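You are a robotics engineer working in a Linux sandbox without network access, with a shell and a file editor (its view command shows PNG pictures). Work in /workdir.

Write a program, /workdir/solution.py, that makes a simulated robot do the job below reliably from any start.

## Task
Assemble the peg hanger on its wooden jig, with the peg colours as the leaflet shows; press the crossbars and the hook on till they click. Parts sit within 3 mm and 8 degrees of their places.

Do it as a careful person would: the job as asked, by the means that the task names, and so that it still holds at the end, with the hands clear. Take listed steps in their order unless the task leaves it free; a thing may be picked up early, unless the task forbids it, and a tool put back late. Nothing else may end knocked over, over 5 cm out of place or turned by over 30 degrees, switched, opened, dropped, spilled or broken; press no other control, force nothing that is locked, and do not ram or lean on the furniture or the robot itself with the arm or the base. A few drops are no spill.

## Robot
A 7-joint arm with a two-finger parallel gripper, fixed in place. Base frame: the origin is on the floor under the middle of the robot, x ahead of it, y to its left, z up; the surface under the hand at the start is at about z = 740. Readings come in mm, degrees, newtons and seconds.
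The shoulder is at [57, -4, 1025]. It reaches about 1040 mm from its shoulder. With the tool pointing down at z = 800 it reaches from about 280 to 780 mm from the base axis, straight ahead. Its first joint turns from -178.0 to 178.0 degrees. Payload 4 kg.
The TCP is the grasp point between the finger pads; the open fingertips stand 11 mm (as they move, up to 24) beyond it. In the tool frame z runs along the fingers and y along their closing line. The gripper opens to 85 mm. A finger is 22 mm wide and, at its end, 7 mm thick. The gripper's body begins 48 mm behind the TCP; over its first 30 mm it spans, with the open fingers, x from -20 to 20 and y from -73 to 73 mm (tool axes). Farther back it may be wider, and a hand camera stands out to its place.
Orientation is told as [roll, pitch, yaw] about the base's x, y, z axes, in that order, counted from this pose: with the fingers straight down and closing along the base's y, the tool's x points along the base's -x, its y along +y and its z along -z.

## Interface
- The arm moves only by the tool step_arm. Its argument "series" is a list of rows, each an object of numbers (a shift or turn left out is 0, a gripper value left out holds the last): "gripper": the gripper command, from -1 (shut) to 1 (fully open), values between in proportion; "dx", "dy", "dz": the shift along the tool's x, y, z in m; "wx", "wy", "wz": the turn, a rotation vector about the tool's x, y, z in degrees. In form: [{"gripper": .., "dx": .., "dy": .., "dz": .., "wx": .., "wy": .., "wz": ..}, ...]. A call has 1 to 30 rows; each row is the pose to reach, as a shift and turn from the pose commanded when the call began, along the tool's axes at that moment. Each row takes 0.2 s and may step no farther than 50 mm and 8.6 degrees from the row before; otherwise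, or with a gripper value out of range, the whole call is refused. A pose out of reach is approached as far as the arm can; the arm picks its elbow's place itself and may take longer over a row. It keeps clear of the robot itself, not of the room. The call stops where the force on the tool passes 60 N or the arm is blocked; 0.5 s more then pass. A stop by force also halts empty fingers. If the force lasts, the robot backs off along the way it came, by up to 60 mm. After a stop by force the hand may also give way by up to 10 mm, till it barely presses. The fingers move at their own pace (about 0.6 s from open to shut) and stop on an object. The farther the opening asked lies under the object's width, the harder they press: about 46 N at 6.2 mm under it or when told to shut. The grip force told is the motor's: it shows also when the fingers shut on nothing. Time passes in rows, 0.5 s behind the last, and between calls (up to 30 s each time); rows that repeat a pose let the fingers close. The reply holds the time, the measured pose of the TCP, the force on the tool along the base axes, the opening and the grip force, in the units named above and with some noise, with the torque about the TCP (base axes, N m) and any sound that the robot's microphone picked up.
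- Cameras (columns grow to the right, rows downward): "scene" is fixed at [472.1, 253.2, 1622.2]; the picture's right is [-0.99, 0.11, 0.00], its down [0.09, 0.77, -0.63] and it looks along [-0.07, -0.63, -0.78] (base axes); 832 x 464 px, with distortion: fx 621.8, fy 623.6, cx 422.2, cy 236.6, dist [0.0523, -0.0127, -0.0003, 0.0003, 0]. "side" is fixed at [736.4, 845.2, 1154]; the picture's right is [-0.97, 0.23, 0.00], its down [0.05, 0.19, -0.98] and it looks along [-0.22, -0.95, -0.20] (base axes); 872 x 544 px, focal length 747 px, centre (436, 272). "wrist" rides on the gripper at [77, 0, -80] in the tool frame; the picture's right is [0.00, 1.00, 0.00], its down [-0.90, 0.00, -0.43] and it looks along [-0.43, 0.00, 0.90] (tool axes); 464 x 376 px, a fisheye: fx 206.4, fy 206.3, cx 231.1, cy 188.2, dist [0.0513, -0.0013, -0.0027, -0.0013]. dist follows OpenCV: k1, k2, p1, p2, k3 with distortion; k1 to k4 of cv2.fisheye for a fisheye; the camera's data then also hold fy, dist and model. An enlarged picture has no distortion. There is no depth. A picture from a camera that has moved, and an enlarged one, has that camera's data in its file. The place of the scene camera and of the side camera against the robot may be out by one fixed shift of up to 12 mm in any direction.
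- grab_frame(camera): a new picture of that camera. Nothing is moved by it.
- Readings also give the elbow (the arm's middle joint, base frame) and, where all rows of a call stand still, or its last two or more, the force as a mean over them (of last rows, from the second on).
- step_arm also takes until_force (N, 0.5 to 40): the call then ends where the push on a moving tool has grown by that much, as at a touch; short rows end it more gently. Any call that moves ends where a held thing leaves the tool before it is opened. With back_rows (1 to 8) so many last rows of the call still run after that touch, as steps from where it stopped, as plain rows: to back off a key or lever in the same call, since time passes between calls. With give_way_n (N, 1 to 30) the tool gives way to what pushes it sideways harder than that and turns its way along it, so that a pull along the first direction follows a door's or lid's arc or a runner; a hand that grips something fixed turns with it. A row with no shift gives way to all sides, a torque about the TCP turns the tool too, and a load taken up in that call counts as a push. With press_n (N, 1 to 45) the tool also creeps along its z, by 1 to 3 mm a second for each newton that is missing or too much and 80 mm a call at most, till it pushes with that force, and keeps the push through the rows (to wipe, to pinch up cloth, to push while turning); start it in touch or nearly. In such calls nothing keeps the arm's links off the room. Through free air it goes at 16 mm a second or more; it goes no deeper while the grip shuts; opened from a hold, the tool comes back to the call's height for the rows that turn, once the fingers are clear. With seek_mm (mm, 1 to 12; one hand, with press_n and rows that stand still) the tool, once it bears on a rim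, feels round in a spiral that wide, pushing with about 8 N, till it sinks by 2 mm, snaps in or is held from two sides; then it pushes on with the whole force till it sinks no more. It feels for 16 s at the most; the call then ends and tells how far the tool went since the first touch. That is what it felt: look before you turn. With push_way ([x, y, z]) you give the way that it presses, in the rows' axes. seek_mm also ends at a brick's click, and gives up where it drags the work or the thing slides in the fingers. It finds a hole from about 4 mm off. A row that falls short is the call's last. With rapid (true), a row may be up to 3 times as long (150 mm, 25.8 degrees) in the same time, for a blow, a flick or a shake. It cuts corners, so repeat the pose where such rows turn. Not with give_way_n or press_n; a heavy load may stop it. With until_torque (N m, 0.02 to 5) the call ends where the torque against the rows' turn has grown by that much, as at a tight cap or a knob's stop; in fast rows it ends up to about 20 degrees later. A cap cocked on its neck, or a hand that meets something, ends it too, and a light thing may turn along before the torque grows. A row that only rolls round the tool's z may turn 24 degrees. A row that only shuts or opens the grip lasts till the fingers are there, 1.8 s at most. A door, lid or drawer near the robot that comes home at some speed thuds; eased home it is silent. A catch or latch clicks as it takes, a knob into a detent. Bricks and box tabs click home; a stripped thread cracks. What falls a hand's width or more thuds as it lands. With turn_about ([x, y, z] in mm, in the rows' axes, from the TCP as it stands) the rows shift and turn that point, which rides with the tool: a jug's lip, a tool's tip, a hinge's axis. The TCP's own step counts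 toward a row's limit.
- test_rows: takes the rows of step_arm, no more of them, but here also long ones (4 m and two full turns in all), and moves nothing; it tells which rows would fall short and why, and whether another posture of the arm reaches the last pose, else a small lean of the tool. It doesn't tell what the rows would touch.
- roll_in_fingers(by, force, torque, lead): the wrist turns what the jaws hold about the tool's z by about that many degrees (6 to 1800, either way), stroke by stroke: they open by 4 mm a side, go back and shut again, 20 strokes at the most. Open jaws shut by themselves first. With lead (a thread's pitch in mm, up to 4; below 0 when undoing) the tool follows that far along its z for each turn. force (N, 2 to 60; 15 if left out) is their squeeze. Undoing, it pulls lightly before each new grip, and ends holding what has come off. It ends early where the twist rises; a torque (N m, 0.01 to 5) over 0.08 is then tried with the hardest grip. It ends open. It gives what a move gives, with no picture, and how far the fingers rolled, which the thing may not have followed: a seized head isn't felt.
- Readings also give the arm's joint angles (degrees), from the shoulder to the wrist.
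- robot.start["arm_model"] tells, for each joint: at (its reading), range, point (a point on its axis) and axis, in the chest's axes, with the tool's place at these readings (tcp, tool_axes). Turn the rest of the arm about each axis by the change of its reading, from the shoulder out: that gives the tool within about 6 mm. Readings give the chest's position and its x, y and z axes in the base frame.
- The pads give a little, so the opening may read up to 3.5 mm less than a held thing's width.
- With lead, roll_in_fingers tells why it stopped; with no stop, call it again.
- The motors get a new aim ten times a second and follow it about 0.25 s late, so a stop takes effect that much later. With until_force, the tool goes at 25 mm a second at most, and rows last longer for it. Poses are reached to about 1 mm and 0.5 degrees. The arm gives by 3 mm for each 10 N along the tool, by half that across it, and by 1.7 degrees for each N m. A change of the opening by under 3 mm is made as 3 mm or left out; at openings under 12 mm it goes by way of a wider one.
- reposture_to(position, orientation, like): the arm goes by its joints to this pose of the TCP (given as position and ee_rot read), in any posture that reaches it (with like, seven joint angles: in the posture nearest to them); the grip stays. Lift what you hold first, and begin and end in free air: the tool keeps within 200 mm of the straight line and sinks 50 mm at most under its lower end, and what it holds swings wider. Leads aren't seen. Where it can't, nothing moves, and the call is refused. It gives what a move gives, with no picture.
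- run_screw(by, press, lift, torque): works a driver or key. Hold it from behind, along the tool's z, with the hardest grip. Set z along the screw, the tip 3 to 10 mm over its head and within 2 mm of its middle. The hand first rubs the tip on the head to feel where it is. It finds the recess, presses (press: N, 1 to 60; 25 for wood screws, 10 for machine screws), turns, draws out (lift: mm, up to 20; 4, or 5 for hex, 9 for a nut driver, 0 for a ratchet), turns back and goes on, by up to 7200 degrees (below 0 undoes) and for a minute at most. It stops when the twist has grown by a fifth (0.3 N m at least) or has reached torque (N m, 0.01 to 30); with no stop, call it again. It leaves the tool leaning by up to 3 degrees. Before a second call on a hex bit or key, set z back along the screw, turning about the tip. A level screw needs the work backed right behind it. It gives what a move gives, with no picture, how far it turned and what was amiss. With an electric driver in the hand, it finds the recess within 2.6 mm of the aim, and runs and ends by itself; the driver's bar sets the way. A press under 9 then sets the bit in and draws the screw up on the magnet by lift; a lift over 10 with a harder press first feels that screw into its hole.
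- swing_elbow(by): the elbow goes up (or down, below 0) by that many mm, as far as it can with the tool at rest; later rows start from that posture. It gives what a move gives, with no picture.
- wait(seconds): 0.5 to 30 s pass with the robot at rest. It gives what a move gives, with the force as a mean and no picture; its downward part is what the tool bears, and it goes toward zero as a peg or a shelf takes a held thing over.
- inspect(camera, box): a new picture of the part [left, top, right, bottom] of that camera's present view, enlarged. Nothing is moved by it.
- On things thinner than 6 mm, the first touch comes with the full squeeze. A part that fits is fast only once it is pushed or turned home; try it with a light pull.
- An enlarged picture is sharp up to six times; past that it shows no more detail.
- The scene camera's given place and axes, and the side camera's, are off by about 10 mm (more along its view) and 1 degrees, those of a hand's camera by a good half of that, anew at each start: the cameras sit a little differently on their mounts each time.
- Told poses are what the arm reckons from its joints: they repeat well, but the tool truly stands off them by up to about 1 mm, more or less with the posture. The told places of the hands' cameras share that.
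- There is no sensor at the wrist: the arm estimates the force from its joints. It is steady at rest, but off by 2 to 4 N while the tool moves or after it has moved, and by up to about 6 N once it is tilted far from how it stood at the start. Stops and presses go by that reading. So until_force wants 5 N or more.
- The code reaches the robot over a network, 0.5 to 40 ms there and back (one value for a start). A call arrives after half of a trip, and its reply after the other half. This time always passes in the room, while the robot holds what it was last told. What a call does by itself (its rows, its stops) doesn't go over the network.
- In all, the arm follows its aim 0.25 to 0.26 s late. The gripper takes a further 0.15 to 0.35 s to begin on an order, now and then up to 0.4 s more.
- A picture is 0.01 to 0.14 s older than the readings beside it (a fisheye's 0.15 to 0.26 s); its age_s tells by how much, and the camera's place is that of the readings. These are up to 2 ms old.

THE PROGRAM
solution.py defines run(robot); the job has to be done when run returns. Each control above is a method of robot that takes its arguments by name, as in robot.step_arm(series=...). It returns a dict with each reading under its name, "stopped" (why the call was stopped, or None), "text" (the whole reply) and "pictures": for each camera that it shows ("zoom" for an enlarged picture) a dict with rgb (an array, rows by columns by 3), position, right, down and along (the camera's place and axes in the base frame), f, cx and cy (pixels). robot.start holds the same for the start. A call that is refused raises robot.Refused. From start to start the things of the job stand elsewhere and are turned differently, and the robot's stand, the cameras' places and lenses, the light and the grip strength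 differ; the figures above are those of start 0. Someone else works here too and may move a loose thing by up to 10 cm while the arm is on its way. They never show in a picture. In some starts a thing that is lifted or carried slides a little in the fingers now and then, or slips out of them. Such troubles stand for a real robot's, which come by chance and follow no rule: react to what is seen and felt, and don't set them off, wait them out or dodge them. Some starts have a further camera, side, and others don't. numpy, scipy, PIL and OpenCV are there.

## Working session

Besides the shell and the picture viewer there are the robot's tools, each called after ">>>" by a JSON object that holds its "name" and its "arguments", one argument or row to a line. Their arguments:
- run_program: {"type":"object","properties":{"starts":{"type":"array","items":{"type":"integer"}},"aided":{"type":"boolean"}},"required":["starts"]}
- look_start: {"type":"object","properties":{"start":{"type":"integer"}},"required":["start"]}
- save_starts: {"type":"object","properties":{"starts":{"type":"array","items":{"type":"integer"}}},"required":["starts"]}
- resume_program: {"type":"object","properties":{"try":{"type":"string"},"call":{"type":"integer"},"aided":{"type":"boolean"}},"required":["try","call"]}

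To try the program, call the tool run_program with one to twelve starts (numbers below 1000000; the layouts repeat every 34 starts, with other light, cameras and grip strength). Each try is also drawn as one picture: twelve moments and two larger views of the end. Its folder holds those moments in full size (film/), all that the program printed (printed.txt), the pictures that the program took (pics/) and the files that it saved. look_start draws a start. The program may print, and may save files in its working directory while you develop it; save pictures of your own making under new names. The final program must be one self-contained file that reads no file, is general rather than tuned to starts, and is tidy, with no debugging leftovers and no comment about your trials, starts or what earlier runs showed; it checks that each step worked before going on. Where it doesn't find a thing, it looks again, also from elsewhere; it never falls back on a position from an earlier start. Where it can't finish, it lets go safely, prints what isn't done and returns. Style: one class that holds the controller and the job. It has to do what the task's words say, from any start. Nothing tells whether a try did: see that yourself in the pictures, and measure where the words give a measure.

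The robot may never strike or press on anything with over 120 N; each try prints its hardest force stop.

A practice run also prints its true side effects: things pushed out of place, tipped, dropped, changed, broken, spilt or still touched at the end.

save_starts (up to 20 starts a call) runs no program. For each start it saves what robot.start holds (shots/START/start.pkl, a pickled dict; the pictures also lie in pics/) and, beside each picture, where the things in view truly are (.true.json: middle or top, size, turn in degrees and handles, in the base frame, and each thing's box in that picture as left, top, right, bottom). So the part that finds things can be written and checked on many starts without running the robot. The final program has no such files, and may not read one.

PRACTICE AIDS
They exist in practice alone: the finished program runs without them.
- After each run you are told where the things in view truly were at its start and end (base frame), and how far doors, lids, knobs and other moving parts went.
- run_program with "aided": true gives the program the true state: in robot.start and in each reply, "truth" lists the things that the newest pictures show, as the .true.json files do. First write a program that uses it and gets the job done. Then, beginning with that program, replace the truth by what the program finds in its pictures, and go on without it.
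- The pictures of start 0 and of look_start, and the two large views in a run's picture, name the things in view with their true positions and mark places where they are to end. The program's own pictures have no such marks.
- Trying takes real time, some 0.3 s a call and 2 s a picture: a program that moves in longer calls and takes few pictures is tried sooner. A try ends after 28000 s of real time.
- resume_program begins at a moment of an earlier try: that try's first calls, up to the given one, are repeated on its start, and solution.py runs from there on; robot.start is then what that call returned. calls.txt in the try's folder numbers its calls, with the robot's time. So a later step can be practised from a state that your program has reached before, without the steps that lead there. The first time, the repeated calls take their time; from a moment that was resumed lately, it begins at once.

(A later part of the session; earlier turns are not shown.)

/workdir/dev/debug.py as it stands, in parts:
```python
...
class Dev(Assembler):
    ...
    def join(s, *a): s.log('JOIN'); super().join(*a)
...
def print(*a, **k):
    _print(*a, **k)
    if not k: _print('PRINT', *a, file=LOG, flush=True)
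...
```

```bash
cd /workdir && sed -n 518,560p solution.py; sed -n 1440,1468p solution.py; sed -n 1515,1548p solution.py; sed -n 1693,1720p solution.py; grep -n "def note\|def drive\|stopped" dev/debug.py | head
```

```text
        self.aim = self.tool

    # ------------------------------------------------------------------------------ moving

    def note(self, reply):
        """Takes over the readings of a reply."""
        tool = pose(reply["position"])
        tool[:3, :3] = Rotation.from_euler("xyz", reply["ee_rot"], degrees=True).as_matrix()
        self.tool = inv(self.origin) @ tool @ TOOL_DOWN
        self.joints, self.opening = reply["joint angles"], reply["opening"]
        self.push = reply["wrist_force"][2]
        for sound in re.findall("snap|click|pop", str(reply.get("heard"))):
            self.clicked = sound != "pop"
        return reply["stopped"]

    def drive(self, poses, opening=None, **options):
        """Leads the tool through the poses; tells why it was stopped, if it was.

        Rows count from the pose last commanded, which is kept track of as the aim.
        """
        for first in range(0, len(poses), 24):
            rows = []
            for m in poses[first:first + 24]:
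                local = inv(self.aim) @ m
                values = [*local[:3, 3] / 1000, *turn_of(local)]
                rows.append(dict(zip(("dx", "dy", "dz", "wx", "wy", "wz"), map(float, values))))
                if opening is not None:
                    rows[-1]["gripper"] = float(np.clip(opening / 42.5 - 1, -1, 1))
            stopped, self.aim = self.note(self.robot.step_arm(series=rows, **options)), m
            if stopped or distance(self.tool, m) > 45:
                self.aim = self.tool
                return stopped or "out of reach"
        return None

    def move(self, poses, opening=None):
        """Moves through free air and learns from where the arm comes to rest.

        A large error is a lasting offset of the aim, a small one mostly the joints' friction.
        """
        stopped = self.drive(poses + poses[-1:] * 2, opening)
        if stopped:
            raise Trouble(f"the arm was stopped on its way ({stopped})")
        error = np.append(self.tool[:3, 3] - self.aim[:3, 3], turn_of(self.tool @ inv(self.aim)))
        self.let_go()
        thing.pose, thing.spread = rested(thing.kind, thing.pose, 0), RESTING

    def press(self, most):
        """Pushes down harder and harder till a click is heard or that force is reached."""
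        for _ in range(14):
            if self.clicked or self.push - self.idle_push > most:
                break
            if self.drive([raised(self.aim, -1.5)] + [raised(self.aim, -3)] * 2):
                break
        self.drive(self.line(self.aim, raised(self.tool, -1.5), 8))

    def press_home(self, kind, seat):
        """Pushes a thing down into its seat with the fingertips, hard if it has to click."""
        tools = [backed(frame(apply(seat, Z * kind.shoulder), way, -Z), tip_reach(kind.straddle))
                 for way in (Y, -Y)]
        tool = min(tools, key=lambda m: abs(self.posture(m).roll))
        self.travel(backed(tool, HOVER), kind.straddle)
        self.settle(backed(tool, HOVER - 5), 1.2)
        self.feel((backed(tool, 15 + kind.drop), 5), (backed(tool, -3 if kind.clicks else 1), 2))
        self.press(48 if kind.clicks else 0)
        self.move(self.line(self.aim, backed(tool, HOVER), 20))

    def gauge(self, spot):
        """Touches a spot with the held peg to learn how low its tip hangs."""
        self.settle(raised(spot, 9) @ inv(self.grip))
        if not self.feel((raised(spot, -12) @ inv(self.grip), 1.5)):
            raise Trouble("the peg does not touch the crossbar")
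        peg = self.tool @ self.grip
        so there the crossbar is looked at as soon as the peg's tip is in.
        """
        kind, base = step.kind, step.on.thing

        def tool(height):
            return raised(target, height) @ inv(self.grip)

        def enters():
            if abs(seat[1, 3]) > POST:
                return all(not self.feel((tool(kind.entry - depth), 1.2))
                           and self.lies_level(base, shift @ base.pose) for depth in (1.4, 3.6))
            return not self.feel((tool(kind.entry - 4), 1.2)) or (kind.clicks and self.seek())

        for again, miss in enumerate(((0, 0), (0, 0), (1, 0), (-1, 0), (0, 1), (0, -1))):
            shift = self.aim_at(step, seat, again)
            target = pose((*miss, 0)) @ shift @ seat
            self.settle(tool(kind.entry + 4), 1.0)
            self.clicked = False
            if enters():
                target[:2, 3] = (self.tool @ self.grip)[:2, 3] if kind.clicks else target[:2, 3]
                height = min(kind.drop + 5, (self.tool @ self.grip)[2, 3] - target[2, 3])
                self.feel((tool(height), 3), (tool(kind.drop or -2.5), 1.5))
                if self.clicked or (self.tool @ self.grip)[2, 3] - target[2, 3] < kind.drop + 4.5:
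                    return target
            self.move(self.line(self.aim, tool(kind.entry + 16), 3))
        raise Trouble(f"the {kind.name} does not go into its seat")

    def shove(self, thing, start, end, place):
        """Makes a stroke against a thing, comes back the same way and finds the thing again."""
        self.travel(backed(start, REACH_IN), None if self.held else 0)
        self.settle(backed(start, REACH_IN - 10), 1.2)
        if not self.feel((start, 4)):
            self.feel((end, 3))
            self.move(self.line(self.aim, start, 8))

    def do(self, step):
        """Carries out a step and makes sure, by its click or by a look, that its part is home."""
        kind, seat = step.kind, self.fetch(step)
        thing, place, seen_home = self.held, self.insert(step, seat), False
        try:
            if not kind.drop:
                self.press(kind.push * (norm(self.grip[:2, 3]) < 30))
            if kind is HOOK and not self.clicked:
                raise Trouble("the hook does not click")
            self.let_go()
            if not self.clicked:
                seen_home = self.height_over(thing, place) < 3 and not kind.clicks
                if not seen_home and (kind.clicks or kind.drop):
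                    self.press_home(kind, place)
                    seen_home = not kind.clicks and self.height_over(thing, place) < 4.5
        finally:
            if self.clicked or seen_home:
                thing.pose, thing.seated, step.thing = seat, True, thing
        if not step.thing and kind is CROSSBAR and self.height_over(thing, place) < 2:
            self.turn_over(thing)
            raise Trouble("the crossbar does not click with this face up")
        if not step.thing:
            raise Trouble(f"the {kind.name} is not home")

    def check_pin(self, step):
        """Looks from the side for the spine's pin; a spine on its back is taken out again."""
        foot, tip = apply(step.seat, [Z * SPINE_HEIGHT, Z * 26])
39:    def drive(s, poses, opening=None, **o):
70:    def note(s, reply):
```

```bash
cd /workdir && python - <<'E'
L=[l.split() for l in open('runs/088_start536/calls.txt')]
t=0;out=[]
for n,s,_,k in L:
    out.append(f"{n}:{k[0]}{float(s)-t:.1f}"); t=float(s)
print(' '.join(out))
E
sed -n 30,85p dev/debug.py
```

```text
1:s5.5 2:s0.7 3:i0.0 4:s2.2 5:i0.1 6:s2.1 7:i0.0 8:s2.2 9:i0.0 10:s4.8 11:i0.0 12:s2.4 13:i0.0 14:s4.1 15:i0.1 16:s4.1 17:i0.1 18:s2.3 19:i0.0 20:s3.6 21:r5.0 22:s3.0 23:i0.0 24:s2.2 25:i0.0 26:s2.1 27:i0.1 28:s1.9 29:i0.0 30:s2.4 31:i0.0 32:s2.0 33:i0.1 34:s2.4 35:r2.9 36:s3.0 37:i0.0 38:s1.7 39:i0.1 40:s2.1 41:i0.0 42:s11.3 43:i0.0 44:s26.7 45:i0.1 46:s1.1 47:s4.2 48:s1.5 49:s1.9 50:s5.4 51:s1.5 52:s3.8 53:s1.0 54:s1.5 55:s2.1 56:s6.0 57:s1.3 58:i0.1 59:s1.1 60:s4.0 61:s1.5 62:s1.9 63:s4.4 64:i0.0 65:i0.1 66:s1.1 67:s2.4 68:s2.1 69:s0.7 70:s2.0 71:s2.1 72:i0.0 73:s5.6 74:i0.0 75:s1.2 76:s3.9 77:s1.5 78:s1.9 79:s2.8 80:i0.1 81:i0.0 82:s1.2 83:s1.1 84:s1.1 85:s2.3 86:s2.9 87:s1.1 88:s1.1 89:s1.1 90:s1.1 91:s1.2 92:s0.9 93:s1.9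 94:s2.1 95:i0.1 96:s3.8 97:s1.1 98:s4.3 99:s1.1 100:s1.1 101:s1.1 102:s1.1 103:s1.5 104:s0.7 105:s1.7 106:s4.7 107:i0.1 108:s1.1 109:s3.9 110:s1.8 111:s1.7 112:s2.3 113:i0.1 114:i0.0 115:s1.2 116:s1.1 117:s2.3 118:s3.0 119:s0.7 120:s1.3 121:s2.2 122:i0.0 123:s4.0 124:s1.1 125:s4.5 126:s1.2 127:s1.1 128:s1.1 129:s1.1 130:s0.9 131:s1.7 132:s3.0 133:i0.0 134:s1.2 135:s4.1 136:s1.5 137:s1.9 138:s4.8 139:i0.0 140:i0.1 141:s1.1 142:s1.1 143:s2.4 144:s2.9 145:s0.7 146:s1.9 147:s2.1 148:i0.1 149:s4.2 150:s1.1 151:s4.5 152:s1.2 153:s1.1 154:s1.1 155:s0.7 156:s1.7 157:s7.0 158:s1.5 159:i0.1 160:s1.1 161:s3.9 162:s1.6 163:s1.9 164:s3.4 165:i0.0 166:s1.3 167:i0.0 168:s1.2 169:s1.9 170:i0.1 171:s1.3 172:i0.0 173:s3.8 174:s1.3 175:s1.9 176:i0.0 177:s4.3 178:i0.0 179:s1.2 180:s3.9 181:s1.5 182:s1.9 183:s3.6 184:i0.0 185:s1.4 186:i0.0 187:s1.2 188:s2.3 189:s3.7 190:s1.3 191:s2.2 192:i0.0 193:s4.0 194:i0.0 195:s1.2 196:s3.9 197:s1.5 198:s1.9 199:s3.8 200:i0.0 201:s1.4 202:i0.0 203:s1.2 204:s2.3 205:s3.7 206:s1.5 207:s2.1 208:i0.0 209:s5.9 210:s1.5 211:i0.0 212:s1.2 213:s4.1 214:s1.7 215:s1.9 216:s3.2 217:i0.0 218:s1.4 219:i0.0 220:s1.1 221:s2.0 222:i0.0 223:s1.3 224:i0.0 225:s3.8 226:s1.5 227:s1.9 228:i0.0 229:s7.2 230:s1.5 231:i0.0 232:s1.1 233:s4.0 234:s1.5 235:s1.9 236:s2.8 237:i0.0 238:s1.3 239:i0.1 240:s1.1 241:s2.0 242:i0.0 243:s1.3 244:i0.0 245:s3.8 246:s1.5 247:s2.1 248:i0.1 249:s3.9 250:i0.0 251:s1.2 252:s4.1 253:s1.5 254:s1.9 255:s3.2 256:i0.0 257:s1.4 258:i0.0 259:s1.2 260:s2.3 261:s3.7 262:s1.7 263:s1.9 264:i0.1 265:s3.6 266:i0.0 267:s1.2 268:s4.1 269:s1.5 270:s2.0 271:s3.3 272:i0.1 273:s1.3 274:i0.0 275:s1.2 276:s2.3 277:s3.7 278:s1.5 279:s2.0 280:i0.0 281:s5.8 282:s1.6 283:i0.0 284:s1.1 285:s4.0 286:s1.5 287:s1.9 288:s3.0 289:i0.0 290:s1.3 291:i0.0 292:s1.2 293:s1.1 294:s1.1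 295:s2.0 296:i0.0 297:s1.3 298:i0.0 299:s3.8 300:s1.5 301:s2.1 302:i0.1 303:s7.3 304:s1.5 305:i0.0 306:s1.2 307:s3.9 308:s1.5 309:s1.9 310:s2.6 311:i0.0 312:s1.4 313:i0.0 314:s1.2 315:s1.9 316:i0.0 317:s1.4 318:i0.0 319:s3.7 320:s1.5 321:s2.2 322:i0.0 323:s3.9 324:i0.0 325:s1.2 326:s3.9 327:s1.5 328:s1.9 329:s2.6 330:i0.0 331:s1.4 332:i0.0 333:s1.2 334:s2.3 335:s3.7 336:s1.5 337:s2.0 338:i0.0 339:s3.4 340:i0.0 341:s1.2 342:s4.1 343:s1.7 344:s1.9 345:s2.8 346:i0.0 347:s1.4 348:i0.0 349:s1.2 350:s2.3 351:s3.7 352:s1.5 353:s1.9 354:i0.1 355:s2.8 356:i0.0 357:s1.2 358:s4.1 359:s1.5 360:s2.0 361:s2.9 362:i0.1 363:s1.3 364:i0.0 365:s1.2 366:s1.9 367:i0.0 368:s1.4 369:i0.0 370:s3.8 371:s1.5 372:s1.9 373:i0.0 374:s11.9 375:i0.1 376:s1.1 377:s4.0 378:s1.5 379:s1.7 380:s5.4 381:s3.9 382:s4.0 383:s0.9 384:s1.6 385:s2.1 386:s5.9 387:s1.2 388:i0.0 389:s1.2 390:s3.9 391:s1.5 392:s1.9 393:s5.2 394:i0.0 395:i0.1 396:s1.2 397:s2.3 398:s2.3 399:s1.1 400:s1.1 401:s0.7 402:s1.4 403:s2.1 404:s1.7 405:i0.0 406:s4.6 407:i0.0 408:s4.6 409:i0.0
    """runs the rest of the job from a restored state"""
    steps = job.steps or job.all_steps
    if survey: job.steps = steps; return job.run()
    job.steps = []; job.find_jig = lambda: None; job.read_leaflet = lambda: None; job.steps_for = lambda c: steps
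    def first(): del job.survey
    job.survey = first; job.run()
class Dev(Assembler):
    nfit = 0; save_fits = True
    def log(s, *a): print(f'#{s.robot.n}', *a, file=LOG, flush=True)
    def drive(s, poses, opening=None, **o):
        r = super().drive(poses, opening, **o); t = s.text
        extra = [l for l in t.split('\n') if l.split(':')[0] not in ('clock','position','ee_rot','wrist_force','wrist_torque','opening','finger_force','joint angles','elbow','chest position','chest axes','mean force',"joints allow a turn about the tool's z of")]
        s.log(f' step{len(poses)}', ('' if opening is None else f'g{opening:.0f}') + ('uf' if o else ''), tfmt(s.tool), 'err', np.round(s.tool[:3,3]-poses[-1][:3,3],1), round(norm(turn_of(inv(s.tool)@poses[-1])),1), 'F', np.round(s.last['wrist_force']).astype(int), 'op', s.opening, (r or '')[:45], extra or '')
        return r
    def pick(s, thing, plan):
        s.log('PICK', thing.kind.name, fmt(thing.pose), 'site', plan.site.at.round(), 'w', plan.site.width, 'side', plan.side, 'tilt', plan.tilt, plan.skew, plan.lean, 'cost', round(plan.cost), '->', fmt(getattr(plan, 'target', np.eye(4)))); super().pick(thing, plan)
    def insert(s, step, seat):
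        s.log('INSERT', step.kind.name); t = super().insert(step, seat); s.log('  in at', fmt(inv(t) @ s.tool @ s.grip)); return t
    def snap(s, tag):
        state = {k: v for k, v in vars(s).items() if k not in ('robot', 'last', 'text') and not callable(v)}
        with open(f'snap{s.robot.n}.pkl', 'wb') as f: Pk(f).dump(state)
    def assemble(s):
        try: return super().assemble()
        except Exception: print(' < '.join(f'{f.name}:{f.lineno}' for f in traceback.extract_tb(sys.exc_info()[2])[::-1])); raise
    def do(s, step):
        step.tries -= 1; s.snap('do'); step.tries += 1; super().do(step)
    def press_home(s, *a): s.log('PRESS_HOME'); super().press_home(*a)
    def straighten(s, *a): s.log('STRAIGHTEN', np.round(s.joints)); super().straighten(*a)
    def put_back(s, *a): s.log('PUT_BACK'); super().put_back(*a)
    def join(s, *a): s.log('JOIN'); super().join(*a)
    def shove(s, thing, a, b, p):
        s.log('SHOVE', thing.kind.name, 'rake' if s.held else 'fingers', middle_of(thing).round(), thing.pose[:3,2].round(1), tfmt(a), (b-a)[:3,3].round(), '->', p.round()); t = super().shove(thing, a, b, p); s.log('  SHOVED to', middle_of(t).round(), t.pose[:3,2].round(1)); return t
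    def move_aside(s, *a, **k): s.snap("aside"); super().move_aside(*a, **k)
    def review(s, *a): s.log('REVIEW'); s.snap('review'); super().review(*a)
    def set_down(s, *a): s.log('SET_DOWN'); super().set_down(*a)
    def survey(s, *a):
        s.log('SURVEY'); super().survey(*a)
        if not os.path.exists('world.pkl'): pickle.dump((s.table, s.leaflet, s.rack, s.fixtures, [(t.kind.name, t.pose) for t in s.things], s.origin, s.mount, s.shoulder), open('world.pkl', 'wb'))
        for t in s.things:
            if not t.seated and ('peg' not in t.kind.name or abs(t.pose[2,2]) < 0.99): s.log('  found', t.kind.name, fmt(t.pose))
    def note(s, reply):
        s.text = reply['text']; s.last = reply; return super().note(reply)
    def fit(s, kind, guess, views, spread, screens, reach=5.0, axes=np.eye(4), calibrate=False):
        m, sup = super().fit(kind, guess, views, spread, screens, reach, axes, calibrate)
        s.nfit += 1
        if spread is SLID: return m, sup
        if len(views) == 1:
            v = views[0]
            with open('fits.pkl', 'ab') as f: pickle.dump((s.nfit, kind.name, guess, dict(vars(v), maps={}, rgb=cv2.imencode('.png', (v.rgb / s.balance).round().astype(np.uint8))[1]), s.balance, spread, screens, reach, axes, s.mount), f)
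        s.log(f' fit{s.nfit} {kind.name} v{len(views)} sup {sup:.2f}', fmt(inv(axes) @ m), 'd', np.round(apply(inv(axes) @ m, kind.middle) - apply(inv(axes) @ guess, kind.middle), 1), np.round(turn_of(inv(axes) @ m @ inv(guess) @ axes), 1))
        if s.save_fits and len(views) <= 2:
            v = views[-1]; im = v.rgb[:, :, ::-1].clip(0, 255).astype(np.uint8).copy(); p, sp, n = s.outline(kind, m, v, screens)
            if len(sp):
                o, g = s.edges(v, kind.colour, sp, n, 3)
                for (x, y), gg in zip(sp, g & (abs(o) < 1.5)): cv2.circle(im, (int(round(x)), int(round(y))), 0 if gg else 1, (0, 255, 0) if gg else (255, 0, 255), -1)
            cv2.imwrite(f'{OUT}fit{s.nfit}.jpg', im)
```

```bash
cd /workdir && cp solution.py /workdir/dev/final_086_backup.py && cat > solution.py <<'E'
def run(robot):
    print({k: robot.start.get(k) for k in ("clock", "position", "wrist_force", "stopped", "heard")})
E
```

```text
(no output)
```

>>> {"name": "resume_program", "arguments": {
  "try": "088_start536",
  "call": 91
}}

```text
start 536: the program ran to its end; ended at 189 s after 0 calls; force stops 0; side effects: ph bar3 is still touched; picture: runs/089_start536/film.png
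truly, at the start (base frame, mm): hanger spine middle [677.0, -101.0, 754.0], turned 131.0 degrees; red peg middle [237.0, -449.0, 779.0], turned -135.0 degrees; red peg middle [237.0, -392.0, 779.0], turned -135.0 degrees; red peg middle [209.0, -534.0, 779.0], turned -135.0 degrees; red peg middle [209.0, -477.0, 779.0], turned -135.0 degrees; yellow peg middle [152.0, -477.0, 779.0], turned -135.0 degrees; yellow peg middle [294.0, -449.0, 779.0], turned -135.0 degrees; yellow peg middle [209.0, -421.0, 779.0], turned -135.0 degrees; yellow peg middle [237.0, -505.0, 779.0], turned -135.0 degrees; blue peg middle [265.0, -477.0, 779.0], turned -135.0 degrees; blue peg middle [180.0, -449.0, 779.0], turned -135.0 degrees; blue peg middle [265.0, -421.0, 779.0], turned -135.0 degrees; blue peg middle [181.0, -506.0, 779.0], turned -135.0 degrees; white crossbar middle [533.0, -195.0, 744.0], turned -130.0 degrees; white crossbar middle [374.0, -190.0, 744.0], turned 137.0 degrees; white crossbar middle [598.0, -94.0, 744.0], turned -139.0 degrees
truly, at the end (base frame, mm): hanger spine middle [432.0, -325.0, 824.0], turned 45.0 degrees; red peg middle [237.0, -449.0, 779.0], turned -135.0 degrees; red peg middle [237.0, -392.0, 779.0], turned -135.0 degrees; red peg middle [209.0, -534.0, 779.0], turned -135.0 degrees; red peg middle [209.0, -477.0, 779.0], turned -135.0 degrees; yellow peg middle [152.0, -477.0, 779.0], turned -135.0 degrees; yellow peg middle [294.0, -449.0, 779.0], turned -135.0 degrees; yellow peg middle [209.0, -421.0, 779.0], turned -135.0 degrees; yellow peg middle [237.0, -505.0, 779.0], turned -135.0 degrees; blue peg middle [265.0, -477.0, 779.0], turned -135.0 degrees; blue peg middle [180.0, -449.0, 779.0], turned -135.0 degrees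; blue peg middle [265.0, -421.0, 779.0], turned -135.0 degrees; blue peg middle [181.0, -506.0, 779.0], turned -135.0 degrees; white crossbar middle [533.0, -195.0, 744.0], turned -130.0 degrees; white crossbar middle [374.0, -190.0, 744.0], turned 137.0 degrees; white crossbar middle [486.0, -272.0, 825.0], turned -135.0 degrees
{'clock': 189.4, 'position': [485.7, -271.7, 846.8], 'wrist_force': [-6.5, 1.7, 28.2], 'stopped': None, 'heard': None}
```

>>> {"name": "resume_program", "arguments": {
  "try": "088_start536",
  "call": 102
}}

```text
start 536: the program ran to its end; ended at 208 s after 0 calls; force stops 0; side effects: ph bar3 is still touched; picture: runs/090_start536/film.png
truly, at the start (base frame, mm): hanger spine middle [677.0, -101.0, 754.0], turned 131.0 degrees; red peg middle [237.0, -449.0, 779.0], turned -135.0 degrees; red peg middle [237.0, -392.0, 779.0], turned -135.0 degrees; red peg middle [209.0, -534.0, 779.0], turned -135.0 degrees; red peg middle [209.0, -477.0, 779.0], turned -135.0 degrees; yellow peg middle [152.0, -477.0, 779.0], turned -135.0 degrees; yellow peg middle [294.0, -449.0, 779.0], turned -135.0 degrees; yellow peg middle [209.0, -421.0, 779.0], turned -135.0 degrees; yellow peg middle [237.0, -505.0, 779.0], turned -135.0 degrees; blue peg middle [265.0, -477.0, 779.0], turned -135.0 degrees; blue peg middle [180.0, -449.0, 779.0], turned -135.0 degrees; blue peg middle [265.0, -421.0, 779.0], turned -135.0 degrees; blue peg middle [181.0, -506.0, 779.0], turned -135.0 degrees; white crossbar middle [533.0, -195.0, 744.0], turned -130.0 degrees; white crossbar middle [374.0, -190.0, 744.0], turned 137.0 degrees; white crossbar middle [598.0, -94.0, 744.0], turned -139.0 degrees
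truly, at the end (base frame, mm): hanger spine middle [432.0, -325.0, 824.0], turned 45.0 degrees; red peg middle [237.0, -449.0, 779.0], turned -135.0 degrees; red peg middle [237.0, -392.0, 779.0], turned -135.0 degrees; red peg middle [209.0, -534.0, 779.0], turned -135.0 degrees; red peg middle [209.0, -477.0, 779.0], turned -135.0 degrees; yellow peg middle [152.0, -477.0, 779.0], turned -135.0 degrees; yellow peg middle [294.0, -449.0, 779.0], turned -135.0 degrees; yellow peg middle [209.0, -421.0, 779.0], turned -135.0 degrees; yellow peg middle [237.0, -505.0, 779.0], turned -135.0 degrees; blue peg middle [265.0, -477.0, 779.0], turned -135.0 degrees; blue peg middle [180.0, -449.0, 779.0], turned -135.0 degrees; blue peg middle [265.0, -421.0, 779.0], turned -135.0 degrees; blue peg middle [181.0, -506.0, 779.0], turned -135.0 degrees; white crossbar middle [533.0, -195.0, 744.0], turned -130.0 degrees; white crossbar middle [374.0, -190.0, 744.0], turned 137.0 degrees; white crossbar middle [486.0, -272.0, 825.0], turned -135.0 degrees
{'clock': 208.0, 'position': [485.8, -271.9, 853.2], 'wrist_force': [-5.4, 0.0, 22.7], 'stopped': None, 'heard': None}
```

```bash
cd /workdir && cp /tmp/final_086.py solution.py && cmp solution.py runs/088_start542/solution.py && echo restored
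```

```text
restored
```

```bash
cd /workdir && cmp solution.py runs/088_start542/solution.py && echo "final in place" && cat > solution.py <<'E'
def run(robot):
    print({k: robot.start.get(k) for k in ("clock", "position", "wrist_force", "stopped", "heard")})
E
```

```text
final in place
```

>>> {"name": "resume_program", "arguments": {
  "try": "088_start536",
  "call": 103
}}

```text
start 536: the program ran to its end; ended at 209 s after 0 calls; force stops 1, the hardest at 60 N; side effects: ph bar3 is still touched; picture: runs/091_start536/film.png
truly, at the start (base frame, mm): hanger spine middle [677.0, -101.0, 754.0], turned 131.0 degrees; red peg middle [237.0, -449.0, 779.0], turned -135.0 degrees; red peg middle [237.0, -392.0, 779.0], turned -135.0 degrees; red peg middle [209.0, -534.0, 779.0], turned -135.0 degrees; red peg middle [209.0, -477.0, 779.0], turned -135.0 degrees; yellow peg middle [152.0, -477.0, 779.0], turned -135.0 degrees; yellow peg middle [294.0, -449.0, 779.0], turned -135.0 degrees; yellow peg middle [209.0, -421.0, 779.0], turned -135.0 degrees; yellow peg middle [237.0, -505.0, 779.0], turned -135.0 degrees; blue peg middle [265.0, -477.0, 779.0], turned -135.0 degrees; blue peg middle [180.0, -449.0, 779.0], turned -135.0 degrees; blue peg middle [265.0, -421.0, 779.0], turned -135.0 degrees; blue peg middle [181.0, -506.0, 779.0], turned -135.0 degrees; white crossbar middle [533.0, -195.0, 744.0], turned -130.0 degrees; white crossbar middle [374.0, -190.0, 744.0], turned 137.0 degrees; white crossbar middle [598.0, -94.0, 744.0], turned -139.0 degrees
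truly, at the end (base frame, mm): hanger spine middle [432.0, -325.0, 824.0], turned 45.0 degrees; red peg middle [237.0, -449.0, 779.0], turned -135.0 degrees; red peg middle [237.0, -392.0, 779.0], turned -135.0 degrees; red peg middle [209.0, -534.0, 779.0], turned -135.0 degrees; red peg middle [209.0, -477.0, 779.0], turned -135.0 degrees; yellow peg middle [152.0, -477.0, 779.0], turned -135.0 degrees; yellow peg middle [294.0, -449.0, 779.0], turned -135.0 degrees; yellow peg middle [209.0, -421.0, 779.0], turned -135.0 degrees; yellow peg middle [237.0, -505.0, 779.0], turned -135.0 degrees; blue peg middle [265.0, -477.0, 779.0], turned -135.0 degrees; blue peg middle [180.0, -449.0, 779.0], turned -135.0 degrees; blue peg middle [265.0, -421.0, 779.0], turned -135.0 degrees; blue peg middle [181.0, -506.0, 779.0], turned -135.0 degrees; white crossbar middle [533.0, -195.0, 744.0], turned -130.0 degrees; white crossbar middle [374.0, -190.0, 744.0], turned 137.0 degrees; white crossbar middle [485.0, -272.0, 824.0], turned -135.0 degrees
{'clock': 209.5, 'position': [490.2, -273.4, 852.6], 'wrist_force': [-0.5, -3.1, 1.8], 'stopped': 'stopped in row 3: the force on the tool passed its limit at 60 N (the readings are from after the stop); the commanded pose is now the measured one', 'heard': 'snap'}
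```

```bash
cd /workdir && cp /tmp/final_086.py solution.py && cmp solution.py runs/088_start542/solution.py && echo restored
```

```text
restored
```

```bash
cd /workdir && cmp solution.py runs/088_start542/solution.py && cmp solution.py runs/086_start509/solution.py && python -c "import ast;ast.parse(open('solution.py').read())" && echo "final in place"; F=$(ls runs/08[678]_*/printed.txt); echo tries $(echo "$F" | wc -l); for p in "is assembled" "left the tool" "fingers met" "have missed" "out of its seat" "not where it should" "no way to take"; do echo "$p: $(grep -l "$p" $F | wc -l) tries, $(cat $F | grep -c "$p") times"; done
```

```text
final in place
tries 34
is assembled: 34 tries, 34 times
left the tool: 9 tries, 15 times
fingers met: 6 tries, 6 times
have missed: 2 tries, 2 times
out of its seat: 1 tries, 1 times
not where it should: 5 tries, 5 times
no way to take: 2 tries, 4 times
```

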